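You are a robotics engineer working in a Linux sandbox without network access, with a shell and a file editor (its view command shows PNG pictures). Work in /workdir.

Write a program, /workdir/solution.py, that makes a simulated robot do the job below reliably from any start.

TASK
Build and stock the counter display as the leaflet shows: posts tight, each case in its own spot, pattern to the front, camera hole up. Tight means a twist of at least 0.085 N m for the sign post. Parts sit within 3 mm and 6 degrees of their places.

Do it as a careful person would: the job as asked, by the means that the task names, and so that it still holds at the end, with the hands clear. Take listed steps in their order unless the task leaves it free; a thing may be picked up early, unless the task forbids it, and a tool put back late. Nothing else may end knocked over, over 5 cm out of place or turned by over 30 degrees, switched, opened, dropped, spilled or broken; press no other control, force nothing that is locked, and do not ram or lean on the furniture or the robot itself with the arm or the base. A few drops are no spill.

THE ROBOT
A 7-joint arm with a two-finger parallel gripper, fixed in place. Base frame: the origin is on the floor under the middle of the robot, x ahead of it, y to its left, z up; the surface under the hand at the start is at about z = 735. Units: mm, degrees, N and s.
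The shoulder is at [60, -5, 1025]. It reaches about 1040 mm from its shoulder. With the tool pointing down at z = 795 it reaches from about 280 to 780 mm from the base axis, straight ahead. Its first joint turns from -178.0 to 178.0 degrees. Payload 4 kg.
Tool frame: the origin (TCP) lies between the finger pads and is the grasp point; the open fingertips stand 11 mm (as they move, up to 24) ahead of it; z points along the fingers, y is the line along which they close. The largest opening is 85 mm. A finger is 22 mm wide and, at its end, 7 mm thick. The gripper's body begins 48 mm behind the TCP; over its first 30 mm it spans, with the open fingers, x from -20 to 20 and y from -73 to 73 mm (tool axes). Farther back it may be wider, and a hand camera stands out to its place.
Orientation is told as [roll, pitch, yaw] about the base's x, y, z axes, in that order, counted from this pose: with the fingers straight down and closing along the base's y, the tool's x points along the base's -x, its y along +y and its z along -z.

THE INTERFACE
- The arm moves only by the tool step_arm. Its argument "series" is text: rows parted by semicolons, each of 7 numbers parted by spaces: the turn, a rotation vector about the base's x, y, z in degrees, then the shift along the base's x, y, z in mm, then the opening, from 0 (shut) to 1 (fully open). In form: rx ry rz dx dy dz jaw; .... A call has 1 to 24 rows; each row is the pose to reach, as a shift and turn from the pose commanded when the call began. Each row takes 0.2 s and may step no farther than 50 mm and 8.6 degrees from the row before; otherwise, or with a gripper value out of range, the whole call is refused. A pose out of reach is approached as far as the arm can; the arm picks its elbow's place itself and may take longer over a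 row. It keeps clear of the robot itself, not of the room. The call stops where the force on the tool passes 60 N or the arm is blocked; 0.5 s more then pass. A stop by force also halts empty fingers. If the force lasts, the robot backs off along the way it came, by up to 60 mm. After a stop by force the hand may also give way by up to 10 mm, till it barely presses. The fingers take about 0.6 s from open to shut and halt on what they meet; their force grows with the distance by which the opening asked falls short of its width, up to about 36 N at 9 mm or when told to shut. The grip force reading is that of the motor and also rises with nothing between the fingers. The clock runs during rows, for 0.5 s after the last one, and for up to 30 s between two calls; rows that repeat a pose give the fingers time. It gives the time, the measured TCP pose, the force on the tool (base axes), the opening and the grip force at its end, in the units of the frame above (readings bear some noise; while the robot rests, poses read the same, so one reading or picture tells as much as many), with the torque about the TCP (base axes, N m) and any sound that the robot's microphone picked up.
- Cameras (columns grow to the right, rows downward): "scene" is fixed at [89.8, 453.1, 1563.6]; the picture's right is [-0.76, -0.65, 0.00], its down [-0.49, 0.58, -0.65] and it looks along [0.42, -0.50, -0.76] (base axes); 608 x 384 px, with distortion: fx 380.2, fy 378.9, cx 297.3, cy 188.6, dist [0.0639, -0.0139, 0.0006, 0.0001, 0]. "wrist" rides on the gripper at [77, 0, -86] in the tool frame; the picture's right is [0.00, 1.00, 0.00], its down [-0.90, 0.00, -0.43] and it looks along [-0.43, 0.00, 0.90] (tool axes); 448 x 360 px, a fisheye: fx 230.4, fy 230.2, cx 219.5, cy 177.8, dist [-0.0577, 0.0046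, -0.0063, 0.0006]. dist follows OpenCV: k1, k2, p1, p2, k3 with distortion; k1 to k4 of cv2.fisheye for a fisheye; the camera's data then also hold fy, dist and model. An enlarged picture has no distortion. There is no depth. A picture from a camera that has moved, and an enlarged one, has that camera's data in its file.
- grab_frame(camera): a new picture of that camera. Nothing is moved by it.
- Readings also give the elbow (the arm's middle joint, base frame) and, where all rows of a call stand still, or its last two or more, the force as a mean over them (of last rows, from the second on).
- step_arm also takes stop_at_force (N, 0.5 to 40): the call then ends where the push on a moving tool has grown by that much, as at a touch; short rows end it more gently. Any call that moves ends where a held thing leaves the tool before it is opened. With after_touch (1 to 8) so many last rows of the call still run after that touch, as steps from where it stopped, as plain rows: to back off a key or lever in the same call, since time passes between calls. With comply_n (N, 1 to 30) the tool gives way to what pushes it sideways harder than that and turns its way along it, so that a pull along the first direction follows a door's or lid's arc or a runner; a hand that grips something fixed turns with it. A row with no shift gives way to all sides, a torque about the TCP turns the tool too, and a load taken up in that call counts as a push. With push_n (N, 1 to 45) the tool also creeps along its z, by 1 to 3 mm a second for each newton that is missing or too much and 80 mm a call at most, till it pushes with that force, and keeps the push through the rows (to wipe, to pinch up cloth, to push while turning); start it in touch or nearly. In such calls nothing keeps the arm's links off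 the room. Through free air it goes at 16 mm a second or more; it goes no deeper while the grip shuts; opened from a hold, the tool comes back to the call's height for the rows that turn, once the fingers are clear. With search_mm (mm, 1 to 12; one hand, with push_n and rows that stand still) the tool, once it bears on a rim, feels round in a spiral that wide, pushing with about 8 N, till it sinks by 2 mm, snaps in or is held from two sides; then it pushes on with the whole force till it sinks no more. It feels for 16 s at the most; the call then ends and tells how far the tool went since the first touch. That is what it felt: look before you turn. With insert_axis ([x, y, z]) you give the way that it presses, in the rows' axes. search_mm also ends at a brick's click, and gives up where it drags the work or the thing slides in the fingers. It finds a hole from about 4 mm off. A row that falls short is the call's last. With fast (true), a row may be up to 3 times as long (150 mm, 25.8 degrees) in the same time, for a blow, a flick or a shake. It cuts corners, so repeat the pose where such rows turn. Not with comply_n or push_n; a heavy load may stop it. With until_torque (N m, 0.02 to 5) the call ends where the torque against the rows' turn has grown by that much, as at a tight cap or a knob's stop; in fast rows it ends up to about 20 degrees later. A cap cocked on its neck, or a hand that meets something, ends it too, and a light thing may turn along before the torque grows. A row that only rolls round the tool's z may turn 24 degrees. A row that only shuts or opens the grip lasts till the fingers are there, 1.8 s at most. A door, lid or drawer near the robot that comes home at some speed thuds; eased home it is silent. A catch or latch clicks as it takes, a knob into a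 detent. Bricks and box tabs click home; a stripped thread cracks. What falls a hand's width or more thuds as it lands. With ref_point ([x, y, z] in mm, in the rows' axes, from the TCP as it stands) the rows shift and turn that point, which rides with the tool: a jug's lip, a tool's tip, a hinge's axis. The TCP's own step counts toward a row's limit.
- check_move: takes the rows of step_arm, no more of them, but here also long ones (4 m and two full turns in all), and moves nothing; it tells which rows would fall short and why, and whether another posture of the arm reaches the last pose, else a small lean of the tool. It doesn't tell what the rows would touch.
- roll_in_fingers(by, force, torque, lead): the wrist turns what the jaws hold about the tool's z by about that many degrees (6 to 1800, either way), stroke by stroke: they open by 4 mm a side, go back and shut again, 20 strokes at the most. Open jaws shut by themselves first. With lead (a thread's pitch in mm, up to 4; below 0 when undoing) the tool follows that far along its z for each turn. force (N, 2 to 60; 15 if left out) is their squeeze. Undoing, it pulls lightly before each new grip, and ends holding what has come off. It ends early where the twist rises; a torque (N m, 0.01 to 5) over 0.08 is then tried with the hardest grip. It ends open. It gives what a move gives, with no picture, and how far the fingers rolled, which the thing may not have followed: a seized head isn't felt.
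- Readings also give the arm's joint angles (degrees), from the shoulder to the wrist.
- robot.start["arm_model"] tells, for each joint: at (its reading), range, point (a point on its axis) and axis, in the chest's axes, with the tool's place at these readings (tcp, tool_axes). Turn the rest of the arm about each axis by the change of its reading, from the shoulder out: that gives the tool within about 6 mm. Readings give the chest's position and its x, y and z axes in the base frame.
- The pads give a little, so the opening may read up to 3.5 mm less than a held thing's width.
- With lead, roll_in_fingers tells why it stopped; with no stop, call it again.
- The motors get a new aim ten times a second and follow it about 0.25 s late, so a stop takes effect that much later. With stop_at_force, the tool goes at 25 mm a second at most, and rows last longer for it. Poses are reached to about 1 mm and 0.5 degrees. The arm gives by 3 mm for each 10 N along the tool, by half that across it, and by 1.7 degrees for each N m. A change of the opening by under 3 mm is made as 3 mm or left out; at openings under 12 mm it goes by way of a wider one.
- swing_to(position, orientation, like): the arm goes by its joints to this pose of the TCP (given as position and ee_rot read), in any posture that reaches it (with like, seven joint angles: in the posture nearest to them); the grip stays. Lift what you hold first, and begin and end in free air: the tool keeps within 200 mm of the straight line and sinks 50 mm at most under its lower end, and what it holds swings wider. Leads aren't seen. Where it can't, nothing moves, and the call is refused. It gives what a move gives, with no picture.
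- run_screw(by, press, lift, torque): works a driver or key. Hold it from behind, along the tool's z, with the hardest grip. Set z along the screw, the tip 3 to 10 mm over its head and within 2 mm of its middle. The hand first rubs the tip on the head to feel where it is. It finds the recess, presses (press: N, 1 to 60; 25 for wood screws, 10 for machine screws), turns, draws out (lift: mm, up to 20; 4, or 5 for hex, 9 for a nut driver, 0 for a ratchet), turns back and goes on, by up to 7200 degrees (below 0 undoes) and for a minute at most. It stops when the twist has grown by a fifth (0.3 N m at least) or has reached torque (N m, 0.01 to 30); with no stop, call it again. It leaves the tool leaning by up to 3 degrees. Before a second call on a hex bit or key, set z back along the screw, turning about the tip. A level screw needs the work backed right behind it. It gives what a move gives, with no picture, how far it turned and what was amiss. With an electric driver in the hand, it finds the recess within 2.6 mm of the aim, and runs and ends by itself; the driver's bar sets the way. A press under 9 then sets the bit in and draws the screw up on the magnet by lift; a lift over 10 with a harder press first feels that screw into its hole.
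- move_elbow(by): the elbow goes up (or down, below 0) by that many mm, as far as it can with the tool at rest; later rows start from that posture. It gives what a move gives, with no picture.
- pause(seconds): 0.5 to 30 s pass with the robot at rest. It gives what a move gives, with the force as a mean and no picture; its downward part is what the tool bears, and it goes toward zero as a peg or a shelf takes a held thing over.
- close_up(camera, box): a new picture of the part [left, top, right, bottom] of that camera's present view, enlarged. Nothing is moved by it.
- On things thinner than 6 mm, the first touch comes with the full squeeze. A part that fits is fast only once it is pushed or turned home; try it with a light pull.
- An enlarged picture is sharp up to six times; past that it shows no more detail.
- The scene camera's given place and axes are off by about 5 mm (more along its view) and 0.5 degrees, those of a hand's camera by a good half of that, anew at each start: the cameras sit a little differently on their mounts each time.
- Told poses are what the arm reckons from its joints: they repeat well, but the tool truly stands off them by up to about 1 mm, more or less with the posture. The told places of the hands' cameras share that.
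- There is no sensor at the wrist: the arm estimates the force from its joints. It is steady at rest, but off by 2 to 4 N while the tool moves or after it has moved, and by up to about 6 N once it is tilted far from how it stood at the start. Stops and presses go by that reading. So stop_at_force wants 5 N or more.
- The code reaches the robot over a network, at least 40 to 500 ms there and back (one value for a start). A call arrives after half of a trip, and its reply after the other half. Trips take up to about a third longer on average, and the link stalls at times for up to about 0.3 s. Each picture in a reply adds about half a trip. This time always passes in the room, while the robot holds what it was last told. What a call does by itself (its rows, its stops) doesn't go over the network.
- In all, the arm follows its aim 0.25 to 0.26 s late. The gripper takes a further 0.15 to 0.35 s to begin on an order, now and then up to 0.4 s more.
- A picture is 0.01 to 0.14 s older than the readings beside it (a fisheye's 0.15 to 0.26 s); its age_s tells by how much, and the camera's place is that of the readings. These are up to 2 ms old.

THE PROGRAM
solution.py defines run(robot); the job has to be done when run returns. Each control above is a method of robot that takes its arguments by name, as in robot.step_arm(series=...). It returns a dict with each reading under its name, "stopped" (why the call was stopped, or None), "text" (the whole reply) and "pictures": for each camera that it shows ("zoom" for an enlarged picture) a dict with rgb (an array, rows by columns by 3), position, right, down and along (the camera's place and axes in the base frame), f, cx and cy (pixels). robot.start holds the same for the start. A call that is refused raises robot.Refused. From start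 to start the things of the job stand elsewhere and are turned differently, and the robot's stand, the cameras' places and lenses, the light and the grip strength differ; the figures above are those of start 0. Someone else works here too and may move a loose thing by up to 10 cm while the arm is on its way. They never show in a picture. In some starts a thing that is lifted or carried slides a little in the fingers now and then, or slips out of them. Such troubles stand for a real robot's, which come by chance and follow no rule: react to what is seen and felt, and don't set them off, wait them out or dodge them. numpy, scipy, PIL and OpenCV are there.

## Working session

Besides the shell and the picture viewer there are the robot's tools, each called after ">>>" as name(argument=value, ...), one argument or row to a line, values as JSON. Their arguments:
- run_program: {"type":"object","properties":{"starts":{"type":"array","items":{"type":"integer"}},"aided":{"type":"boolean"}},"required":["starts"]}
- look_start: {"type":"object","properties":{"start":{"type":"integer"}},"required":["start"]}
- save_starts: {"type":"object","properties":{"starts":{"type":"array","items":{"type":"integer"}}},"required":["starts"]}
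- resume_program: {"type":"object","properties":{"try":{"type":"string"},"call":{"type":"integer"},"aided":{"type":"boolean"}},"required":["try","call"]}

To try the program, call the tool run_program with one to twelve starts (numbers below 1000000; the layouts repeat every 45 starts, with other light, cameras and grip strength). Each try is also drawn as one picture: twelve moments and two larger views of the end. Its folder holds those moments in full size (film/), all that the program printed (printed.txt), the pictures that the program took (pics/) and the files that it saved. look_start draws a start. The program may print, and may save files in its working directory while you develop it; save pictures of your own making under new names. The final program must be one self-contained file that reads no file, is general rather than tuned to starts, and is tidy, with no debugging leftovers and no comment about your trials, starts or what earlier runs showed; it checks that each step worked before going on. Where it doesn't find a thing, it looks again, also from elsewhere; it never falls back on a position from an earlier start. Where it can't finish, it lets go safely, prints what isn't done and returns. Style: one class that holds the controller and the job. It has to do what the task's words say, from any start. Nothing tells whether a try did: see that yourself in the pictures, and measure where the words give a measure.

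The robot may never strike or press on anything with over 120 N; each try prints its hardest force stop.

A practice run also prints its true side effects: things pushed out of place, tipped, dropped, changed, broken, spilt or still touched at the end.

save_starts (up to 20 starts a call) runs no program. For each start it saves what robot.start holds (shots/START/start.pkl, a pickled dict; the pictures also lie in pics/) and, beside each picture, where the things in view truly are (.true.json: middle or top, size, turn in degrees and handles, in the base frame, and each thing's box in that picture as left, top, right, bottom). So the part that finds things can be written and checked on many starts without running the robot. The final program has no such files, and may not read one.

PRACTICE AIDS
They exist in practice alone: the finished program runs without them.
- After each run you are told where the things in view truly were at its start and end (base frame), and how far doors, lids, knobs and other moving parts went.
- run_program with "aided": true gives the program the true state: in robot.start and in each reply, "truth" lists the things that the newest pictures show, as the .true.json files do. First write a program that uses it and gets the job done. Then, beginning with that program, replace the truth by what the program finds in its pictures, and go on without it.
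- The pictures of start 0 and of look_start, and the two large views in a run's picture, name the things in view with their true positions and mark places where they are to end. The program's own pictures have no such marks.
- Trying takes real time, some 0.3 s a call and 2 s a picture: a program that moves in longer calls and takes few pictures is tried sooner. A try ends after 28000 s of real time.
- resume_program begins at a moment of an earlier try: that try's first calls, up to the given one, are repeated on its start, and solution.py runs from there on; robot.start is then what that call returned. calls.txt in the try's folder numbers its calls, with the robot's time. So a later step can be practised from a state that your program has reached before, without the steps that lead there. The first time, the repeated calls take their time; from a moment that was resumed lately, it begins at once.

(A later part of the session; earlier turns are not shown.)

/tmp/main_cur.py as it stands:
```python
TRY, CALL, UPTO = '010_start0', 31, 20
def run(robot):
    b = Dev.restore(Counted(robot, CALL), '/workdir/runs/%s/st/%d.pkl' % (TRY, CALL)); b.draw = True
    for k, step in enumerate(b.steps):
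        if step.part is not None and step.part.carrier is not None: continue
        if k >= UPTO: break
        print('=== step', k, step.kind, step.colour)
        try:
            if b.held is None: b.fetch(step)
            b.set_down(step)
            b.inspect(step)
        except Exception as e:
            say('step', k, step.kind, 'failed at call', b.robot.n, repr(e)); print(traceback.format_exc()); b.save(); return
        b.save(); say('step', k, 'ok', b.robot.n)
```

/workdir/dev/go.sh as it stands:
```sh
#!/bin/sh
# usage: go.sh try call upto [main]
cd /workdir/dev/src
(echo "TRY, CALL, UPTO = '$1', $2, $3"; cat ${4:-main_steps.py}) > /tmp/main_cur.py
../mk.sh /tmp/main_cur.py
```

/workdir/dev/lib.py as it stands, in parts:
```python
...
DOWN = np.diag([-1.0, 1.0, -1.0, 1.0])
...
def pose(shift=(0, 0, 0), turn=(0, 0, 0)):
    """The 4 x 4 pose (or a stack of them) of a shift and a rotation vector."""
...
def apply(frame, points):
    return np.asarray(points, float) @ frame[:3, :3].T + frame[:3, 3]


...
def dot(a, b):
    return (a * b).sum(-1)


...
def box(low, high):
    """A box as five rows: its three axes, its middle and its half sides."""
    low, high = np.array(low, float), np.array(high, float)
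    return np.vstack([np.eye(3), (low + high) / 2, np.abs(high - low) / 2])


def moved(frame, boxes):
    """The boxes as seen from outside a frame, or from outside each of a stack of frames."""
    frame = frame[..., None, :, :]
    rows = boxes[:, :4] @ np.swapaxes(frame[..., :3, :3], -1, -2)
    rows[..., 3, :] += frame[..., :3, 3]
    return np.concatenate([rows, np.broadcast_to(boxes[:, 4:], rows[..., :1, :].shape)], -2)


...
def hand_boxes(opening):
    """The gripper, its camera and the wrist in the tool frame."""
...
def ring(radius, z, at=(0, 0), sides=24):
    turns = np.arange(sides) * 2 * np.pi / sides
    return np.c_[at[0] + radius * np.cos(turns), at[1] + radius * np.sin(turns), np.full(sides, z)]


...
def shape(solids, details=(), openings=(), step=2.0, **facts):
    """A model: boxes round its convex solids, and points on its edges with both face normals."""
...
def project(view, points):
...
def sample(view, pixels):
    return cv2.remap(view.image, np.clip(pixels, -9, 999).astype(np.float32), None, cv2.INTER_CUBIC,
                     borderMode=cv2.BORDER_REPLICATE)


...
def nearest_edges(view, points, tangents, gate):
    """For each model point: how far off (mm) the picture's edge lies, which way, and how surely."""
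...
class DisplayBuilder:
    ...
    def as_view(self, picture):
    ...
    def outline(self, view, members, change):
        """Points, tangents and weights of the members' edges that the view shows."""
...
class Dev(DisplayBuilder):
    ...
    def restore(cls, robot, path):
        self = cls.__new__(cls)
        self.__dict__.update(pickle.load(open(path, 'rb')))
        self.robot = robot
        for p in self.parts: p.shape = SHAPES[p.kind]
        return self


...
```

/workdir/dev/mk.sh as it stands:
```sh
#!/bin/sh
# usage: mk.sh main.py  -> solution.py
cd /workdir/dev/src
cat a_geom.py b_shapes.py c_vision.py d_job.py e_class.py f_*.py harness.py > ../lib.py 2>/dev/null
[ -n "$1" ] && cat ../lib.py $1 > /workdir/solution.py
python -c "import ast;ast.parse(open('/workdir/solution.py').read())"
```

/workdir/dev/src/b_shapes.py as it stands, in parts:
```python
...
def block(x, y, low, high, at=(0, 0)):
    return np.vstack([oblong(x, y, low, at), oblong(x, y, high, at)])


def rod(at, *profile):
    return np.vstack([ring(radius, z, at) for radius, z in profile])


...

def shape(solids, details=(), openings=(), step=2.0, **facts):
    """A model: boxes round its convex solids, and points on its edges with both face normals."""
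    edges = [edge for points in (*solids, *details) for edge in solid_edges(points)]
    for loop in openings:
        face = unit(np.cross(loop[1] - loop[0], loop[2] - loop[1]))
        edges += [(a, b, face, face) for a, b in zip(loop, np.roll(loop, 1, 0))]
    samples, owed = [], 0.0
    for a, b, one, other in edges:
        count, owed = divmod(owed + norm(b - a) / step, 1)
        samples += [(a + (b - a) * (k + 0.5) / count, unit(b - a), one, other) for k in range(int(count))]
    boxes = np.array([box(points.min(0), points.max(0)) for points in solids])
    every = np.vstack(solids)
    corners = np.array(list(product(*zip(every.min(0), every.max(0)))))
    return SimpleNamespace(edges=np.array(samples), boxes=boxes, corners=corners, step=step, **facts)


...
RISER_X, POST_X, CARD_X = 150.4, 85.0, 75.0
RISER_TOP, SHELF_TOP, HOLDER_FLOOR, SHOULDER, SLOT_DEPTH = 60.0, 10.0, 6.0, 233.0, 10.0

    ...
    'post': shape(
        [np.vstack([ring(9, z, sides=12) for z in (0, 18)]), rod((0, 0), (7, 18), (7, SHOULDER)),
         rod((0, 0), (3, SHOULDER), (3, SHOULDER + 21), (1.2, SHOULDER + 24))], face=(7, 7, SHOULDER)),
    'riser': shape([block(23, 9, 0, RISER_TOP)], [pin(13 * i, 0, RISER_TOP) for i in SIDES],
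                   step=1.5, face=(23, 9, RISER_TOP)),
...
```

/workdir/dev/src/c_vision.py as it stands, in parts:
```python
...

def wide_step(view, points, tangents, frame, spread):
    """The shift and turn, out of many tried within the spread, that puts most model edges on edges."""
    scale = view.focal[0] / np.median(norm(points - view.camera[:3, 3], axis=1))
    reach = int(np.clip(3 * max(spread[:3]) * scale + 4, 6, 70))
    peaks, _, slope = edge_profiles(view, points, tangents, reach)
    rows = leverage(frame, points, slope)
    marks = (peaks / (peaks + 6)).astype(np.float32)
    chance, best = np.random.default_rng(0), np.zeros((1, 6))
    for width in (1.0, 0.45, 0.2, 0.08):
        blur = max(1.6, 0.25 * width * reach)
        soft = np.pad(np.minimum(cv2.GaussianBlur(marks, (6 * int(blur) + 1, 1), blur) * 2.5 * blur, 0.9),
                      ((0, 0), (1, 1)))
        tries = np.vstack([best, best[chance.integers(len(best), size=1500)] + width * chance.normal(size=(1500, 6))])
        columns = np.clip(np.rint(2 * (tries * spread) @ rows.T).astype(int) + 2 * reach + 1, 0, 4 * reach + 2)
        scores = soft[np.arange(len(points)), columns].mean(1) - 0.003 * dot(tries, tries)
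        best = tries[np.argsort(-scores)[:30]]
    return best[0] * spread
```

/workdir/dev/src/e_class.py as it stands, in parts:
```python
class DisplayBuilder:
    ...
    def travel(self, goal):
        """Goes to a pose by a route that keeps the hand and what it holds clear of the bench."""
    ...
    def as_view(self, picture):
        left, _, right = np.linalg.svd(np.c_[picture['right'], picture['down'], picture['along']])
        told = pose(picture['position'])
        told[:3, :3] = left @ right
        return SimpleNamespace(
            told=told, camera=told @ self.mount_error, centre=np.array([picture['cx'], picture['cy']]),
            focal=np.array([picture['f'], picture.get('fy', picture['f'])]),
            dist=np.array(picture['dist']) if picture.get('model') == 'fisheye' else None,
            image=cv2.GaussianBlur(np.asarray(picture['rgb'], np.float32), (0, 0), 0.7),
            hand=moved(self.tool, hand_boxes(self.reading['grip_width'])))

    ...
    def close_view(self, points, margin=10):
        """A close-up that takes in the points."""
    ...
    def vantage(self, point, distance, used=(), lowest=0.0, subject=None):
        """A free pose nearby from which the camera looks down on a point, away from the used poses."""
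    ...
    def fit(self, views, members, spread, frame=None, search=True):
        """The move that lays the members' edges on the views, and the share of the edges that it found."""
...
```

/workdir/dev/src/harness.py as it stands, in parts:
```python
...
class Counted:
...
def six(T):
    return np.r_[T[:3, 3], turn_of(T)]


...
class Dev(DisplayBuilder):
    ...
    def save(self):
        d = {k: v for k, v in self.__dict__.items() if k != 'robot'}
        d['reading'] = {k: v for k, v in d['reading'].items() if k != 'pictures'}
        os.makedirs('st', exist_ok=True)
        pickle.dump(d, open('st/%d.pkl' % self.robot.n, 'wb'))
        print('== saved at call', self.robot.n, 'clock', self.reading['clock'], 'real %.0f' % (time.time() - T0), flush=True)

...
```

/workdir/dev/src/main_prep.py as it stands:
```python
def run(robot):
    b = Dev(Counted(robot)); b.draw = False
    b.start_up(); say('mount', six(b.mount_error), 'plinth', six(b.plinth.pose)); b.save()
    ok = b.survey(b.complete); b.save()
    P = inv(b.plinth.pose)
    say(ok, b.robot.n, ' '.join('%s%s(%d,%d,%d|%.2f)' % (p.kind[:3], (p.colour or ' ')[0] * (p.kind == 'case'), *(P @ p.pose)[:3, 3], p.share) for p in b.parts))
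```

View /workdir/tmp/a.png

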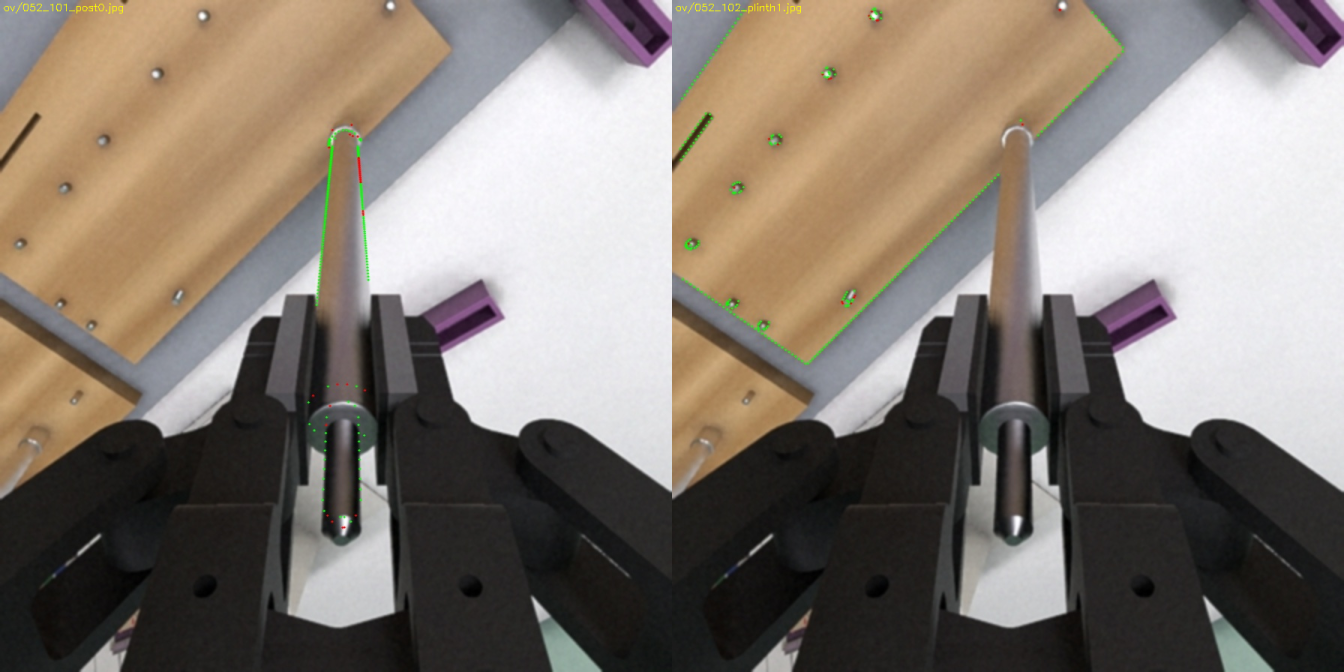

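```bash
cd /workdir/dev; cat > off.py <<'EOF'
import sys, json, glob, pickle, os
sys.path.insert(0, '/workdir/dev')
import lib
from lib import *
import builtins
print = builtins.print
lib.print = builtins.print
class NoRobot:
    n = 0
def load(path):
    b = Dev.restore(NoRobot(), path); b.draw = False
    return b
def pic(path):
    d = json.load(open(path.replace('.png', '.json')))
    d['rgb'] = cv2.imread(path)[:, :, ::-1]
    return d
def view_of(b, path, width=85.0, wide=None):
    d = pic(path)
    v = b.as_view(d)
    if wide: tool = b.as_view(pic(wide)).told @ inv(b.mount)
    else: tool = v.told @ inv(b.mount)
    v.tool = tool
    v.hand = moved(tool, hand_boxes(width))
    return v
def draw(b, v, members, change=np.eye(4), scale=2):
    im = cv2.resize(np.clip(v.image, 0, 255).astype(np.uint8)[:, :, ::-1], None, fx=scale, fy=scale, interpolation=cv2.INTER_CUBIC)
    P, T, _ = b.outline(v, members, change)
    off, _, trust, gates = nearest_edges(v, P, T, 0.5)
    for u, ok in zip(project(v, P), (trust > 0) & (np.abs(off) < 0.8 * gates)):
        cv2.circle(im, tuple(int(round(((a + .5) * scale - .5) * 16)) for a in u), 14, (0, 255, 0) if ok else (0, 0, 255), -1, cv2.LINE_AA, 4)
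    return im
EOF
ls ../runs/01[1-4]_start0/pics | tr '\n' ' '; cat ../runs/014_start0/pics/*zoom.json | head -5 | cut -c1-700
```

```text
../runs/011_start0/pics: 043_zoom.json 043_zoom.png 045_wrist.json 045_wrist.png 046_zoom.json 046_zoom.png 066_zoom.json 066_zoom.png 067_wrist.json 067_wrist.png 087_zoom.json 087_zoom.png 088_wrist.json 088_wrist.png  ../runs/012_start0/pics: 085_zoom.json 085_zoom.png 086_wrist.json 086_wrist.png  ../runs/013_start0/pics: 105_zoom.json 105_zoom.png 106_wrist.json 106_wrist.png 118_zoom.json 118_zoom.png 119_wrist.json 119_wrist.png  ../runs/014_start0/pics: 044_zoom.json 044_zoom.png 046_wrist.json 046_wrist.png 047_zoom.json 047_zoom.png 070_zoom.json 070_zoom.png 071_wrist.json 071_wrist.png {"position": [582.0, -137.5, 1231.8], "right": [-0.4831, -0.8654, -0.133], "down": [-0.8662, 0.4504, 0.2163], "along": [-0.1273, 0.2196, -0.9672], "f": 427.9, "cx": 212.0, "cy": 384.1, "age_s": 0.231}{"position": [585.1, -376.1, 1155.6], "right": [-0.866, -0.5001, 0.0016], "down": [-0.4508, 0.7821, 0.4302], "along": [-0.2164, 0.3718, -0.9027], "f": 820.9, "cx": 225.8, "cy": 322.5, "age_s": 0.226}{"position": [491.5, 44.5, 1097.1], "right": [0.7084, 0.7059, 0.0004], "down": [0.6364, -0.6389, 0.4323], "along": [0.3054, -0.306, -0.9017], "f": 361.0, "cx": 231.6, "cy": 169.1, "age_s": 0.227}
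```

```bash
cd /workdir/dev; cat > p1.py <<'EOF'
from off import *
b = load('/workdir/runs/014_start0/st/58.pkl')
post = b.held
ims=[]
for run, z, w in (('014', '070', '071'), ('011','066','067'), ('012', '085', '086')):
    v = view_of(b, f'/workdir/runs/{run}_start0/pics/{z}_zoom.png', 14, f'/workdir/runs/{run}_start0/pics/{w}_wrist.png')
    u = project(v, apply(v.tool, (0,0,-8)))
    im = np.clip(v.image,0,255).astype(np.uint8)[:,:,::-1]
    r=cv2.imread(f'/workdir/runs/{run}_start0/pics/{z}_zoom.png')
    c=u.astype(int); crop=r[c[1]-50:c[1]+80, c[0]-40:c[0]+40]
    u2 = project(v, apply(v.tool, (0,0,212))).astype(int)
    crop2=r[u2[1]-20:u2[1]+20, u2[0]-20:u2[0]+20]
    ims.append(np.vstack([cv2.resize(crop2,None,fx=10,fy=10,interpolation=cv2.INTER_CUBIC),cv2.resize(crop,None,fx=5,fy=5,interpolation=cv2.INTER_CUBIC)]))
    # back-project rows on the tool's x-z plane
    print(run, 'corner', c-(40,50), u2-20)
    np.save(f'/tmp/v{run}.npy', v.tool)
cv2.imwrite('../tmp/a.png', np.hstack(ims))
EOF
python p1.py
```

```text
014 corner [186 233] [209  73]
011 corner [187 232] [209  74]
012 corner [186 236] [209  73]
```

View /workdir/tmp/a.png

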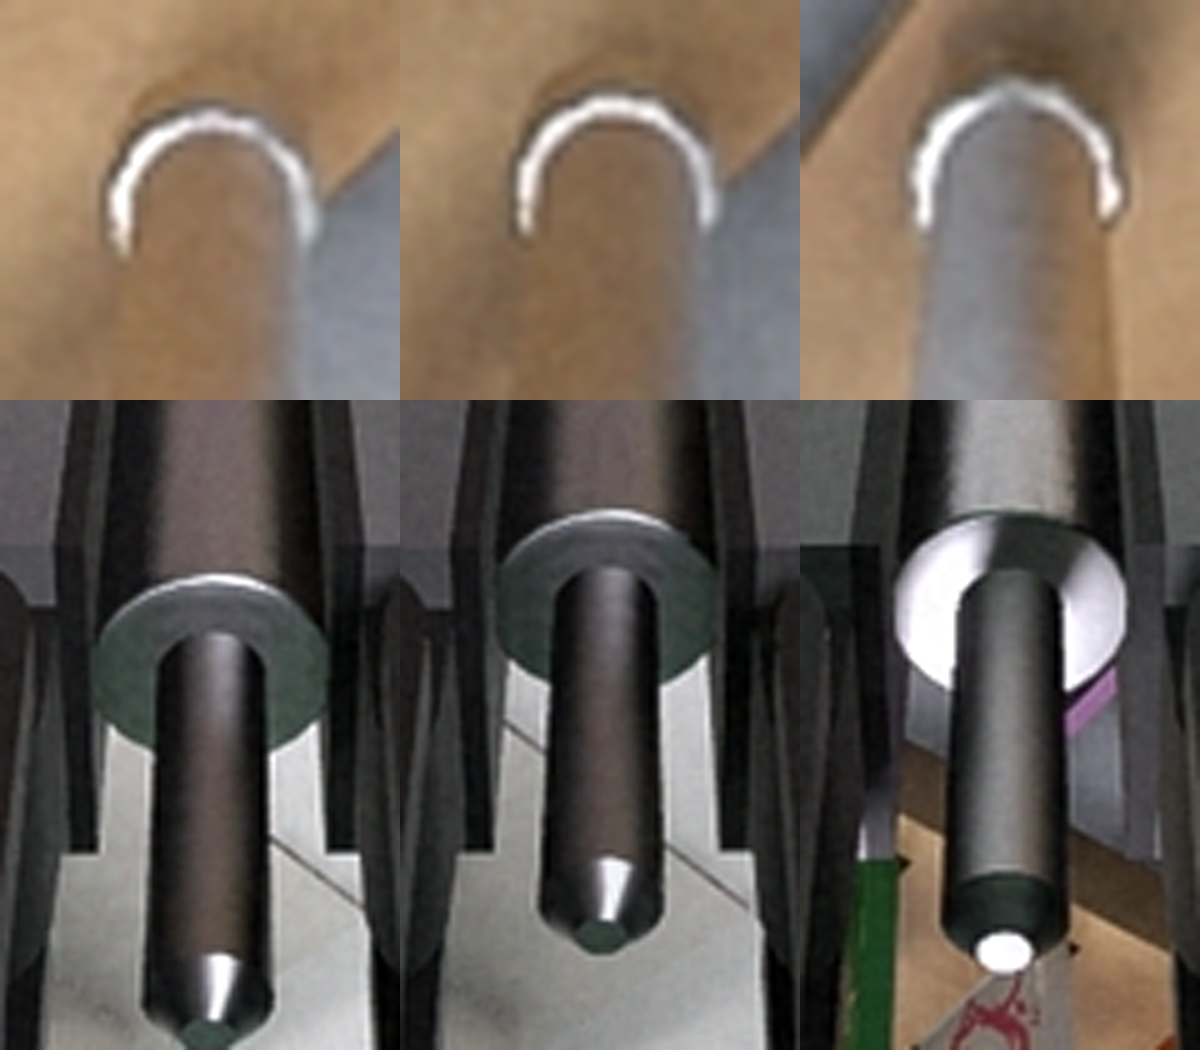

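```bash
cd /workdir/dev/src; cat > main_photo.py <<'EOF'
def run(robot):
    b = Dev.restore(Counted(robot, CALL), '/workdir/runs/%s/st/%d.pkl' % (TRY, CALL)); b.draw = False
    shots = {}
    def session(name, part, point, pts, dist, n=4):
        used = []
        for k in range(n):
            try:
                tool = b.vantage(point, dist, used, subject=part); used.append(tool)
                b.travel(tool)
            except RuntimeError as e:
                print(name, e); continue
            v = b.close_view(pts, 12); v.tool = b.tool
            shots.setdefault(name, []).append(v)
    kinds = {}
    for p in b.parts: kinds.setdefault(p.kind, []).append(p)
    p = kinds['post'][1]
    session('posttop', p, apply(p.pose, (0, 0, 240)), apply(p.pose, np.vstack([ring(10, 220), ring(10, 262)])), 170)
    session('postfoot', p, apply(p.pose, (0, 0, 10)), apply(p.pose, np.vstack([ring(25, 0), ring(25, 30)])), 250, 3)
    for name, p, d in (('card', kinds['card'][0], 200), ('sign', kinds['sign'][0], 230), ('riser', kinds['riser'][0], 190), ('holder', kinds['holder'][0], 190),
                       ('case', [c for c in kinds['case'] if c.colour == 'orange'][0], 260), ('case2', [c for c in kinds['case'] if c.colour == 'blue'][0], 260)):
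        pts = apply(p.pose, p.shape.corners)
        session(name, p, pts.mean(0), pts, d)
    pickle.dump(shots, open('shots.pkl', 'wb')); b.save()
EOF
../go.sh 010_start0 31 20 main_photo.py
```

```text
(no output)
```

>>> resume_program(
  try="010_start0",
  call=31,
)

```text
start 0: the program ran to its end; ended at 275 s after 83 calls; force stops 0; side effects: none; picture: runs/015_start0/film.png
truly, at the start (base frame, mm): display plinth middle [475.0, -95.0, 756.0], turned -90.0 degrees; white riser middle [285.0, -403.0, 774.0], turned -167.0 degrees; white riser middle [270.0, -295.0, 774.0], turned -40.0 degrees; display shelf middle [320.0, -95.0, 749.0], turned -90.0 degrees; header sign middle [485.0, -450.0, 782.0], turned 0.0 degrees; yellow price card middle [410.0, -335.0, 770.0], turned -90.0 degrees; red offer card middle [460.0, -335.0, 770.0], turned -90.0 degrees; purple case holder middle [305.0, 145.0, 754.0], turned -90.0 degrees; teal wave phone case middle [453.0, 280.0, 822.0], turned -90.0 degrees; purple case holder middle [355.0, 145.0, 754.0], turned -90.0 degrees; orange dotted phone case middle [303.0, 280.0, 822.0], turned -90.0 degrees; purple case holder middle [405.0, 145.0, 754.0], turned -90.0 degrees; yellow star phone case middle [503.0, 280.0, 822.0], turned -90.0 degrees; purple case holder middle [466.0, 127.0, 754.0], turned 95.0 degrees; white heart phone case middle [353.0, 280.0, 822.0], turned -90.0 degrees; purple case holder middle [707.0, -73.0, 748.0], turned 80.0 degrees
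truly, at the end (base frame, mm): display plinth middle [475.0, -95.0, 756.0], turned -90.0 degrees; white riser middle [285.0, -403.0, 774.0], turned -167.0 degrees; white riser middle [270.0, -295.0, 774.0], turned -40.0 degrees; display shelf middle [320.0, -95.0, 749.0], turned -90.0 degrees; header sign middle [485.0, -450.0, 782.0], turned 0.0 degrees; yellow price card middle [410.0, -335.0, 770.0], turned -90.0 degrees; purple case holder middle [305.0, 145.0, 754.0], turned -90.0 degrees; teal wave phone case middle [453.0, 280.0, 822.0], turned -90.0 degrees; purple case holder middle [355.0, 145.0, 754.0], turned -90.0 degrees; orange dotted phone case middle [303.0, 280.0, 822.0], turned -90.0 degrees; purple case holder middle [405.0, 145.0, 754.0], turned -90.0 degrees; yellow star phone case middle [503.0, 280.0, 822.0], turned -90.0 degrees; purple case holder middle [466.0, 127.0, 754.0], turned 95.0 degrees; white heart phone case middle [353.0, 280.0, 822.0], turned -90.0 degrees; purple case holder middle [707.0, -73.0, 748.0], turned 80.0 degrees; blue flower phone case middle [553.0, 280.0, 822.0], turned -90.0 degrees
```

```bash
cd /workdir/dev; cat > p2.py <<'EOF'
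from off import *
b = load(glob.glob('/workdir/runs/015_start0/st/*.pkl')[0])
shots = pickle.load(open('/workdir/runs/015_start0/shots.pkl','rb'))
kinds = {}
for p in b.parts: kinds.setdefault(p.kind, []).append(p)
parts = dict(posttop=kinds['post'][1], postfoot=kinds['post'][1], card=kinds['card'][0], sign=kinds['sign'][0], riser=kinds['riser'][0], holder=kinds['holder'][0],
  case=[c for c in kinds['case'] if c.colour == 'orange'][0], case2=[c for c in kinds['case'] if c.colour == 'blue'][0])
if __name__ == '__main__':
    rows=[]
    for name in sys.argv[1:]:
        p = parts[name]; vs = shots[name]
        ch, sh = b.fit(vs, [p], (3,3,3,2,2,2 if p.kind!='post' else .01))
        print(name, sh, six(ch@p.pose))
        ims=[draw(b, v, [p], ch, 1) for v in vs]
        ims += [ims[0]*0]*(4-len(ims))
        rows.append(np.hstack(ims))
    cv2.imwrite('../tmp/a.png', np.vstack(rows))
EOF
python p2.py posttop postfoot
```

```text
   [0] fit#99 post 0.89 d=[ 0.77 -1.64 -4.65 -0.08 -0.06  0.  ] -> [ 545.12 -370.34  752.42   -0.11    0.02  -89.92]
posttop 0.8877980364656382 [ 545.12 -370.34  752.42   -0.11    0.02  -89.92]
   [0] fit#100 post 0.94 d=[ 0.83 -1.43 -1.27 -0.15 -0.03 -0.  ] -> [ 545.33 -370.4   755.8    -0.14    0.09  -89.92]
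postfoot 0.940379403794038 [ 545.33 -370.4   755.8    -0.14    0.09  -89.92]
```

View /workdir/tmp/a.png

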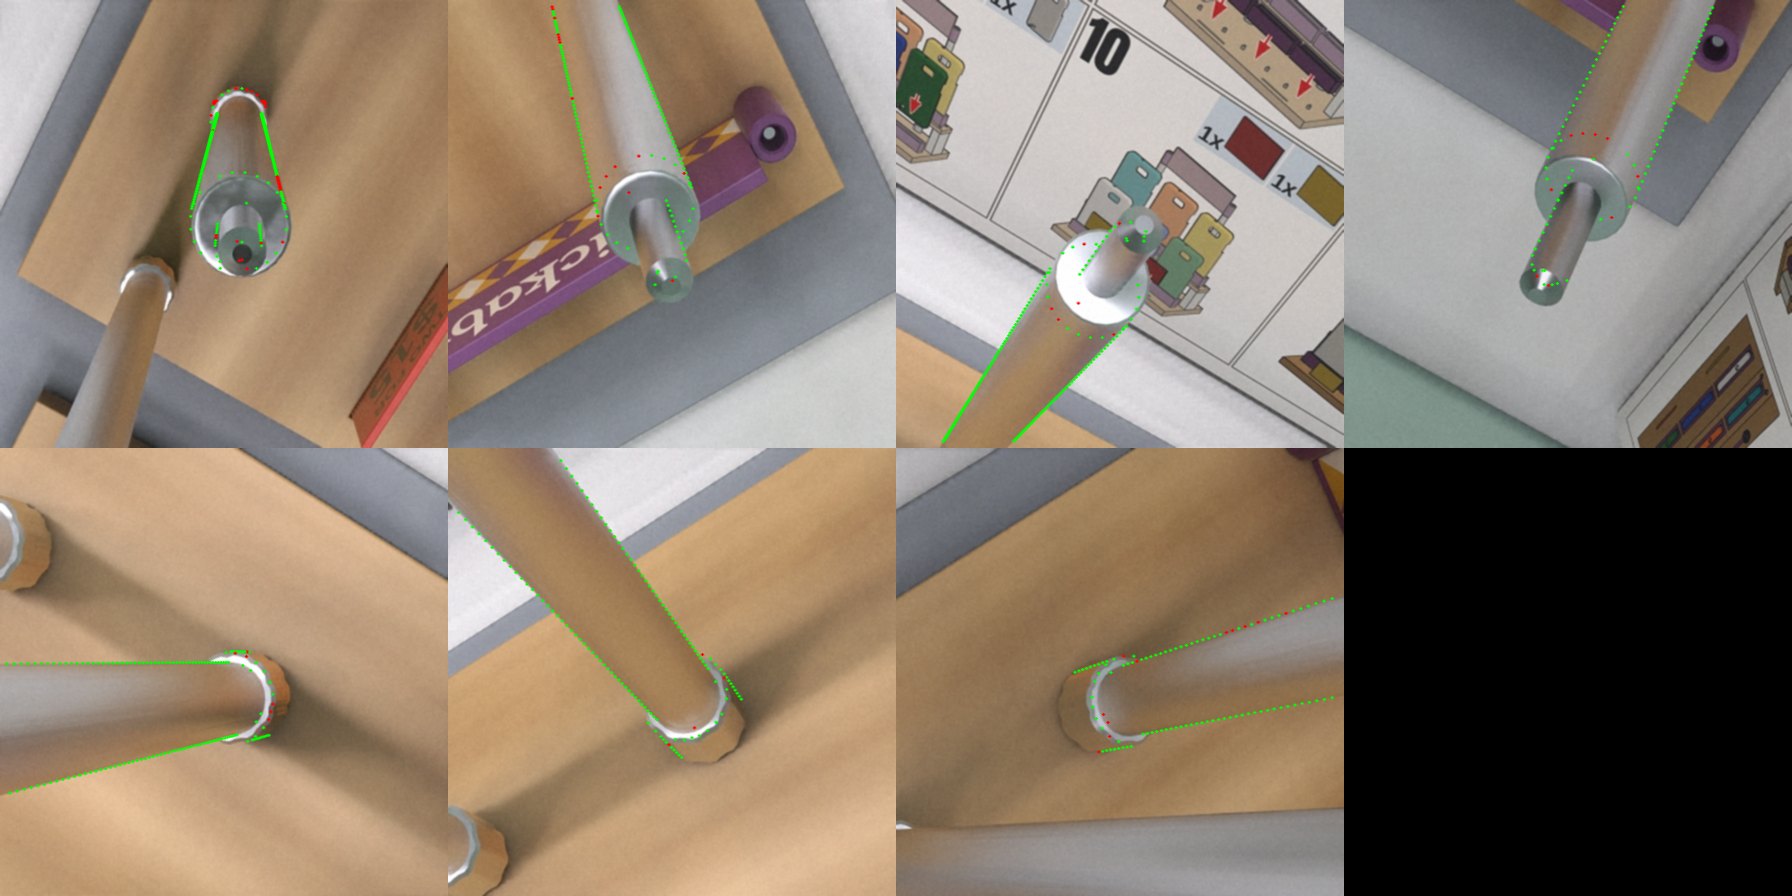

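```bash
cd /workdir/dev; cat > p3.py <<'EOF'
from p2 import *
def tri(vs, px):
    r = least_squares(lambda x: np.concatenate([project(v, x) - np.array(u) for v, u in zip(vs, px)]), apply(parts['posttop'].pose, (0,0,200)))
    return r.x, r.fun
vs = shots['posttop']
sh = tri(vs, [(242.5,228),(203.5,216.5),(206,276.5),(237,198)]); print('shoulder', sh)
print('tip', tri(vs, [(242,254),(224,285),(249,219),(196,291)]))
def circle_score(vs, c, r, sides=60):
    t = np.arange(sides)*2*np.pi/sides
    P = c + r*np.c_[np.cos(t), np.sin(t), 0*t]; N = np.c_[np.cos(t), np.sin(t), 0*t]
    s = 0
    for v in vs:
        a = sample(v, project(v, P+0.2*N)[None]); bb = sample(v, project(v, P-0.2*N)[None])
        s += np.sqrt(norm(a-bb, axis=-1)).mean()
    return s
from scipy.optimize import minimize
for r0 in (7,):
    r = minimize(lambda x: -circle_score(vs, x[:3], x[3]), np.r_[sh[0], r0], method='Nelder-Mead', options=dict(initial_simplex=np.r_[sh[0], r0]+np.vstack([np.zeros(4), .3*np.eye(4)])))
    print(r.x, r.fun)
vs = shots['postfoot']
res=[]
for x,y,z,r in product(np.arange(544,547,.5), np.arange(-372,-368.5,.5), np.arange(769,779,.5), (7,)):
    res.append((circle_score(vs, np.array([x,y,z]), 7, 30)+circle_score(vs, np.array([x,y,z]), 8.7, 30), x,y,z))
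print(sorted(res)[::-1][:6])
print(b.deck, six(b.tray.pose))
EOF
python p3.py
```

```text
shoulder (array([ 545.48, -370.11,  990.94]), array([-4.56, -0.05, -1.78,  2.07, -0.34,  2.82,  0.83,  0.94]))
tip (array([ 545.7 , -370.02, 1013.15]), array([-5.9 ,  0.99, -0.51, -0.22, -2.04,  6.31, -0.17,  4.45]))
[ 545.46 -370.34  991.      6.84] -28.989166259765625
[(np.float32(28.198828), np.float64(545.5), np.float64(-370.5), np.float64(772.0)), (np.float32(28.122528), np.float64(545.5), np.float64(-370.5), np.float64(773.5)), (np.float32(28.113785), np.float64(545.5), np.float64(-370.5), np.float64(772.5)), (np.float32(28.066605), np.float64(545.5), np.float64(-370.5), np.float64(773.0)), (np.float32(27.998749), np.float64(545.5), np.float64(-370.0), np.float64(773.0)), (np.float32(27.338596), np.float64(545.5), np.float64(-370.0), np.float64(772.5))]
757.072893985215 [ 486.79 -389.65  757.07   -0.      0.    -89.92]
```

```bash
cd /workdir/dev; cat > p4.py <<'EOF'
from off import *
b = load('/workdir/runs/014_start0/st/58.pkl')
for run, z, w, sh, wd, foot in (('014', '070', '071', (227.8,285.6), 47.6, (209+21.2-.45,73+21.5-.45)), ('011','066','067', (228.6,271), 45, (209+21.6-.45,74+19.8-.45)), ('012', '085', '086', (227.8,276.6), 46.4, (209+21.6-.45,73+19-.45))):
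    v = view_of(b, f'/workdir/runs/{run}_start0/pics/{z}_zoom.png', 14, f'/workdir/runs/{run}_start0/pics/{w}_wrist.png')
    def f(x):
        P = apply(v.tool, x + np.array([(0,0,0),(0,7,0),(0,-7,0)])); u = project(v, P)
        return np.r_[u[0]-sh, abs(u[1,0]-u[2,0])-wd]
    s = least_squares(f, (0,0,-5)).x
    s0 = least_squares(lambda x: f(np.r_[0,x])[:2], (0,-5)).x
    ft = least_squares(lambda x: project(v, apply(v.tool, np.r_[x, s0[1]+218]))-foot, (0,0)).x
    print(run, 'shoulder', s, 'x=0:', s0, 'nut', ft, v.focal)
EOF
python p4.py; grep -n "" ../runs/011_start0/log.txt | cut -c1-220 | sed -n 1,20p; sed -n 33,50p ../runs/014_start0/calls.txt | tr '\n' ';'
```

```text
014 shoulder [-4.14  0.19 -4.56] x=0: [ 0.25 -8.92] nut [-0.09 -0.14] [361. 361.]
011 shoulder [-3.79  0.37  1.  ] x=0: [ 0.42 -3.29] nut [0.28 0.14] [356.9 356.9]
012 shoulder [-4.18  0.16  0.75] x=0: [ 0.22 -3.94] nut [0.7  0.19] [367.5 367.5]
1:   [33] fit#99 tray+ 0.87 d=[ 0.49 -0.35 -1.97  0.16  0.08  0.02] -> [ 486.44 -390.14  755.1     0.19   -0.06  -89.9 ]
2:   [34] fit#100 post 0.92 d=[ 0.35 -0.95  0.37 -0.04 -0.2   0.  ] -> [ 545.35 -310.39  755.76    0.01   -0.18  -89.9 ]
3:  take post None hold [   0.      0.    227.49    0.     -0.   -150.  ] cost 0.6 tool [ 544.87 -309.95  983.24   -0.11   -0.12  120.1 ] j (array([-32.59,  39.15,   0.  ,  61.57,   0.  ,  79.12, -27.31]), np.float64(0.0
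4:  taken width 14.0 force [-0.5, -1.2, 0.6] [-28.3, 38.3, 9.8, 57.9, -6.4, 84.0, -23.3]
5:== saved at call 45 clock 102.7 real 18
6:   [50] fit#101 post 0.87 d=[ 0.91 -0.01  0.54  0.03 -0.01  0.  ] -> [546.62  -9.48 782.57  -0.27  -0.16 105.2 ]
7:   [50] fit#102 plinth 0.94 d=[ 0.39 -0.14  0.68  0.02  0.04  0.02] -> [474.96 -95.45 757.75   0.04   0.02 -89.9 ]
8:  lined up post end [   0.     0.     0.4   -0.    -0.  -165. ] grip [  -0.78   -0.47  228.03   -0.02   -0.03 -150.  ] [-2.6, 26.4, -1.7, 79.9, 0.6, 74.0, 136.3]
9:== saved at call 54 clock 121.5 real 24
10:== saved at call 58 clock 127.0 real 26
11:down 13.64917464949508 [0.7, -0.6, 0.7] None
12:down 10.849174649495126 [0.1, -0.4, 0.8] None
13:down 9.249174649495103 [0.9, 0.1, 0.2] None
14:down 7.249174649495103 [0.4, 0.1, -0.5] None
15:down 5.949174649495035 [1.6, 0.6, 0.4] None
16:down 5.949174649495035 [0.1, 0.5, 5.2] None
17:down 5.949174649495035 [-0.7, 0.4, 8.5] None
18:down 5.949174649495035 [-0.7, 0.5, 11.4] None
19:   [68] fit#103 post 0.83 d=[-0.54  0.46 -0.02  0.2   0.19  0.01] -> [546.27  -9.99 763.8    0.09   0.02 104.89]
20:   [68] fit#104 plinth 0.95 d=[ 0.04  0.06  0.71  0.01 -0.01 -0.01] -> [475.02 -95.49 757.79   0.    -0.01 -89.91]
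33 80.5 s grab_frame;34 81.0 s close_up;35 83.0 s step_arm;36 84.9 s step_arm;37 86.7 s step_arm;38 88.1 s step_arm;39 89.4 s step_arm;40 90.8 s step_arm;41 94.3 s step_arm;42 95.6 s step_arm;43 97.0 s step_arm;44 98.3 s step_arm;45 99.6 s step_arm;46 101.2 s step_arm;47 104.6 s step_arm;48 109.7 s step_arm;49 114.9 s step_arm;50 117.2 s move_elbow;
```

```bash
cd /workdir/dev/src; python - <<'EOF'
s=open('c_vision.py').read()
i=s.index('def wide_step')
s=s[:i]+'''def edge_maps(view, radius):
    """For each of eight directions, the strongest edge of that direction within a radius of each pixel."""
    if not view.maps:
        dx, dy = (cv2.Sobel(view.image, -1, *d) / 8 for d in ((1, 0), (0, 1)))
        xx, yy, xy = dot(dx, dx), dot(dy, dy), dot(dx, dy)
        turns = np.arange(8, dtype=np.float32)[:, None, None] * np.float32(np.pi / 4)
        across = np.sqrt(np.abs((xx + yy - (xx - yy) * np.cos(turns)) / 2 - xy * np.sin(turns)))
        strength = np.maximum(across - np.roll(across, 4, 0) - 0.5, 0)
        view.maps[0] = strength / (strength + 5)
    if radius not in view.maps:
        spot_ = np.ones((2 * (radius // 2) + 1,) * 2)
        view.maps[radius] = np.array([cv2.GaussianBlur(cv2.dilate(layer, spot_), (0, 0), radius / 2)
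                                      for layer in view.maps[0]])
    return view.maps[radius]


def wide_step(view, points, tangents, frame, spread):
    """The shift and turn, out of many tried within the spread, that puts most model edges on edges."""
    points, tangents = points[::len(points) // 350 + 1], tangents[::len(points) // 350 + 1]
    pixels = project(view, points)
    along = project(view, points + 0.05 * tangents) - pixels
    layers = np.rint(np.arctan2(along[:, 1], along[:, 0]) * 8 / np.pi).astype(int) % 8
    motion = np.array([project(view, apply(frame @ pose(step[:3], step[3:]) @ inv(frame), points)) - pixels
                       for step in np.diag(spread) / 10]) * 10
    scale = np.sqrt((motion ** 2).sum(axis=(0, 2)).mean())
    chance, best = np.random.default_rng(0), np.zeros((1, 6))
    for width in (1.3, 0.6, 0.3, 0.15, 0.07):
        maps = edge_maps(view, 2 ** int(np.clip(np.log2(0.4 * width * scale), 0, 4)))
        tries = np.vstack([best, best[chance.integers(len(best), size=1500)] + width * chance.normal(size=(1500, 6))])
        at = np.clip(np.rint(pixels + np.tensordot(tries, motion, 1)), 0, np.array(maps.shape[:0:-1]) - 1).astype(int)
        scores = maps[layers, at[..., 1], at[..., 0]].mean(1) - 0.003 * dot(tries, tries)
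        best = tries[np.argsort(-scores)[:int(200 * width)]]
    return best[0] * spread


'''
open('c_vision.py','w').write(s)
s=open('e_class.py').read()
s=s.replace("""            image=cv2.GaussianBlur(np.asarray(picture['rgb'], np.float32), (0, 0), 0.7),
""","""            image=cv2.GaussianBlur(np.asarray(picture['rgb'], np.float32), (0, 0), 0.7), maps={},
""")
open('e_class.py','w').write(s)
s=open('b_shapes.py').read()
s=s.replace("def shape(solids, details=(), openings=(), step=2.0, **facts):","def shape(solids, details=(), openings=(), step=2.0, most=200, **facts):")
s=s.replace("count, owed = divmod(owed + norm(b - a) / step, 1)","count, owed = divmod(owed + min(norm(b - a) / step, most), 1)")
s=s.replace("""        [np.vstack([ring(9, z, sides=12) for z in (0, 18)]), rod((0, 0), (7, 18), (7, SHOULDER)),
         rod((0, 0), (3, SHOULDER), (3, SHOULDER + 21), (1.2, SHOULDER + 24))], face=(7, 7, SHOULDER)),
""","""        [rod((0, 0), (6.9, 16), (6.9, SHOULDER)), rod((0, 0), (3, SHOULDER), (3, SHOULDER + 19), (1.2, SHOULDER + 22))],
        [], [ring(8.8, 16)], step=0.8, most=30, face=(7, 7, SHOULDER), bulk=block(9, 9, 0, 16)),
""")
s=s.replace("def shape(solids, details=(), openings=(), step=2.0, most=200, **facts):","def shape(solids, details=(), openings=(), step=2.0, most=200, bulk=None, **facts):")
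s=s.replace("""    boxes = np.array([box(points.min(0), points.max(0)) for points in solids])
""","""    solids = solids if bulk is None else [*solids, bulk]
    boxes = np.array([box(points.min(0), points.max(0)) for points in solids])
""")
s=s.replace("6.0, 233.0, 10.0","6.0, 234.0, 10.0")
open('b_shapes.py','w').write(s)
EOF
../mk.sh main_prep.py; cd ..; sed -i 's/^kinds = {}/for vs in shots.values():\n    for v in vs: v.maps = {}\nkinds = {}/' p2.py
cat > p5.py <<'EOF'
from off import *
lib.print = lambda *a, **k: None
b = load('/workdir/runs/014_start0/st/58.pkl')
post = b.held; ims = []
rng = np.random.default_rng(1)
for run, z, w, true in (('014', '070', '071', 234-8.9), ('011','066','067', 234-3.3), ('012', '085', '086', 234-3.9)):
    v = view_of(b, f'/workdir/runs/{run}_start0/pics/{z}_zoom.png', 14, f'/workdir/runs/{run}_start0/pics/{w}_wrist.png')
    for dz, dx, ry in ((0,0,0),(5,0,0),(-5,0,0),(8,1,0),(-8,-1,1),(3,1,-2),(0,0,4),(-4,0,-4)):
        post.pose = v.tool @ pose((dx,0,dz),(0,ry,0)) @ inv(pose((0,0,true)) @ DOWN)
        t=time.time()
        ch, sh = b.fit([v],[post],(1.2,0.5,4,0.4,2.0,0.01), frame=v.tool)
        g = inv(v.tool) @ ch @ post.pose
        print(run, (dz,dx,ry), '%.2f'%sh, 'foot', g[:3,3], 'top', apply(g,(0,0,234)), '%.2f'%(time.time()-t))
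    ims.append(draw(b, v, [post], ch)[100:800, 330:580])
cv2.imwrite('../tmp/a.png', np.hstack(ims))
EOF
python p5.py
```

```text
014 (0, 0, 0) 0.96 foot [ -0.27  -0.09 224.5 ] top [-0.04  0.24 -9.5 ] 0.07
014 (5, 0, 0) 0.94 foot [ -0.38  -0.08 225.08] top [-0.5   0.24 -8.92] 0.03
014 (-5, 0, 0) 0.97 foot [ -0.23  -0.1  224.19] top [ 0.23  0.25 -9.81] 0.03
014 (8, 1, 0) 0.96 foot [ -0.27  -0.08 224.44] top [ 0.07  0.25 -9.56] 0.04
014 (-8, -1, 1) 0.96 foot [ -0.27  -0.09 224.52] top [-0.12  0.24 -9.48] 0.03
014 (3, 1, -2) 0.97 foot [ -0.2   -0.09 223.94] top [  0.53   0.25 -10.06] 0.03
014 (0, 0, 4) 0.95 foot [ -0.31  -0.08 224.89] top [-0.37  0.24 -9.11] 0.03
014 (-4, 0, -4) 0.97 foot [ -0.26  -0.1  224.24] top [ 0.19  0.25 -9.76] 0.03
011 (0, 0, 0) 0.90 foot [  0.31   0.15 229.67] top [ 0.25  0.14 -4.33] 0.06
011 (5, 0, 0) 0.88 foot [  0.24   0.16 230.08] top [-0.08  0.13 -3.92] 0.03
011 (-5, 0, 0) 0.94 foot [  0.38   0.15 229.26] top [ 0.59  0.14 -4.74] 0.03
011 (8, 1, 0) 0.89 foot [  0.31   0.16 229.61] top [ 0.37  0.14 -4.39] 0.03
011 (-8, -1, 1) 0.92 foot [  0.31   0.15 229.69] top [ 0.17  0.13 -4.31] 0.03
011 (3, 1, -2) 0.94 foot [  0.4    0.15 228.98] top [ 0.88  0.15 -5.02] 0.03
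011 (0, 0, 4) 0.88 foot [  0.3    0.15 229.89] top [ 0.06  0.13 -4.11] 0.03
011 (-4, 0, -4) 0.94 foot [  0.31   0.15 229.4 ] top [ 0.47  0.14 -4.6 ] 0.03
012 (0, 0, 0) 0.96 foot [  0.72   0.3  229.48] top [ 0.07  0.13 -4.52] 0.06
012 (5, 0, 0) 0.92 foot [  0.64   0.29 229.93] top [-0.27  0.12 -4.07] 0.03
012 (-5, 0, 0) 0.96 foot [  0.81   0.31 228.94] top [ 0.45  0.14 -5.06] 0.03
012 (8, 1, 0) 0.95 foot [  0.73   0.31 229.39] top [ 0.23  0.13 -4.61] 0.03
012 (-8, -1, 1) 0.96 foot [  0.74   0.3  229.42] top [ 0.04  0.13 -4.58] 0.03
012 (3, 1, -2) 0.97 foot [  0.82   0.31 228.72] top [ 0.77  0.14 -5.28] 0.03
012 (0, 0, 4) 0.95 foot [  0.72   0.31 229.72] top [-0.14  0.12 -4.27] 0.03
012 (-4, 0, -4) 0.96 foot [  0.73   0.29 229.12] top [ 0.33  0.13 -4.88] 0.03
```

```bash
cd /workdir/dev; python p2.py case case2 holder
```

```text
   [0] fit#99 case 0.81 d=[-0.35  0.9   1.44  0.22  0.39 -0.1 ] -> [305.17 280.73 746.4    1.43  -1.12 -90.05]
case 0.8128342245989305 [305.17 280.73 746.4    1.43  -1.12 -90.05]
   [0] fit#100 case 0.77 d=[ 1.18  0.21 -4.78 -0.17  0.05 -0.63] -> [554.56 279.35 746.3    0.87  -1.08 -90.58]
case2 0.7737104825291181 [554.56 279.35 746.3    0.87  -1.08 -90.58]
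   [0] fit#101 holder 1.00 d=[-0.06 -0.14 -0.56  0.21  0.48  0.07] -> [305.21 144.98 739.94   0.08   0.18  90.12]
holder 0.9962121212121212 [305.21 144.98 739.94   0.08   0.18  90.12]
```

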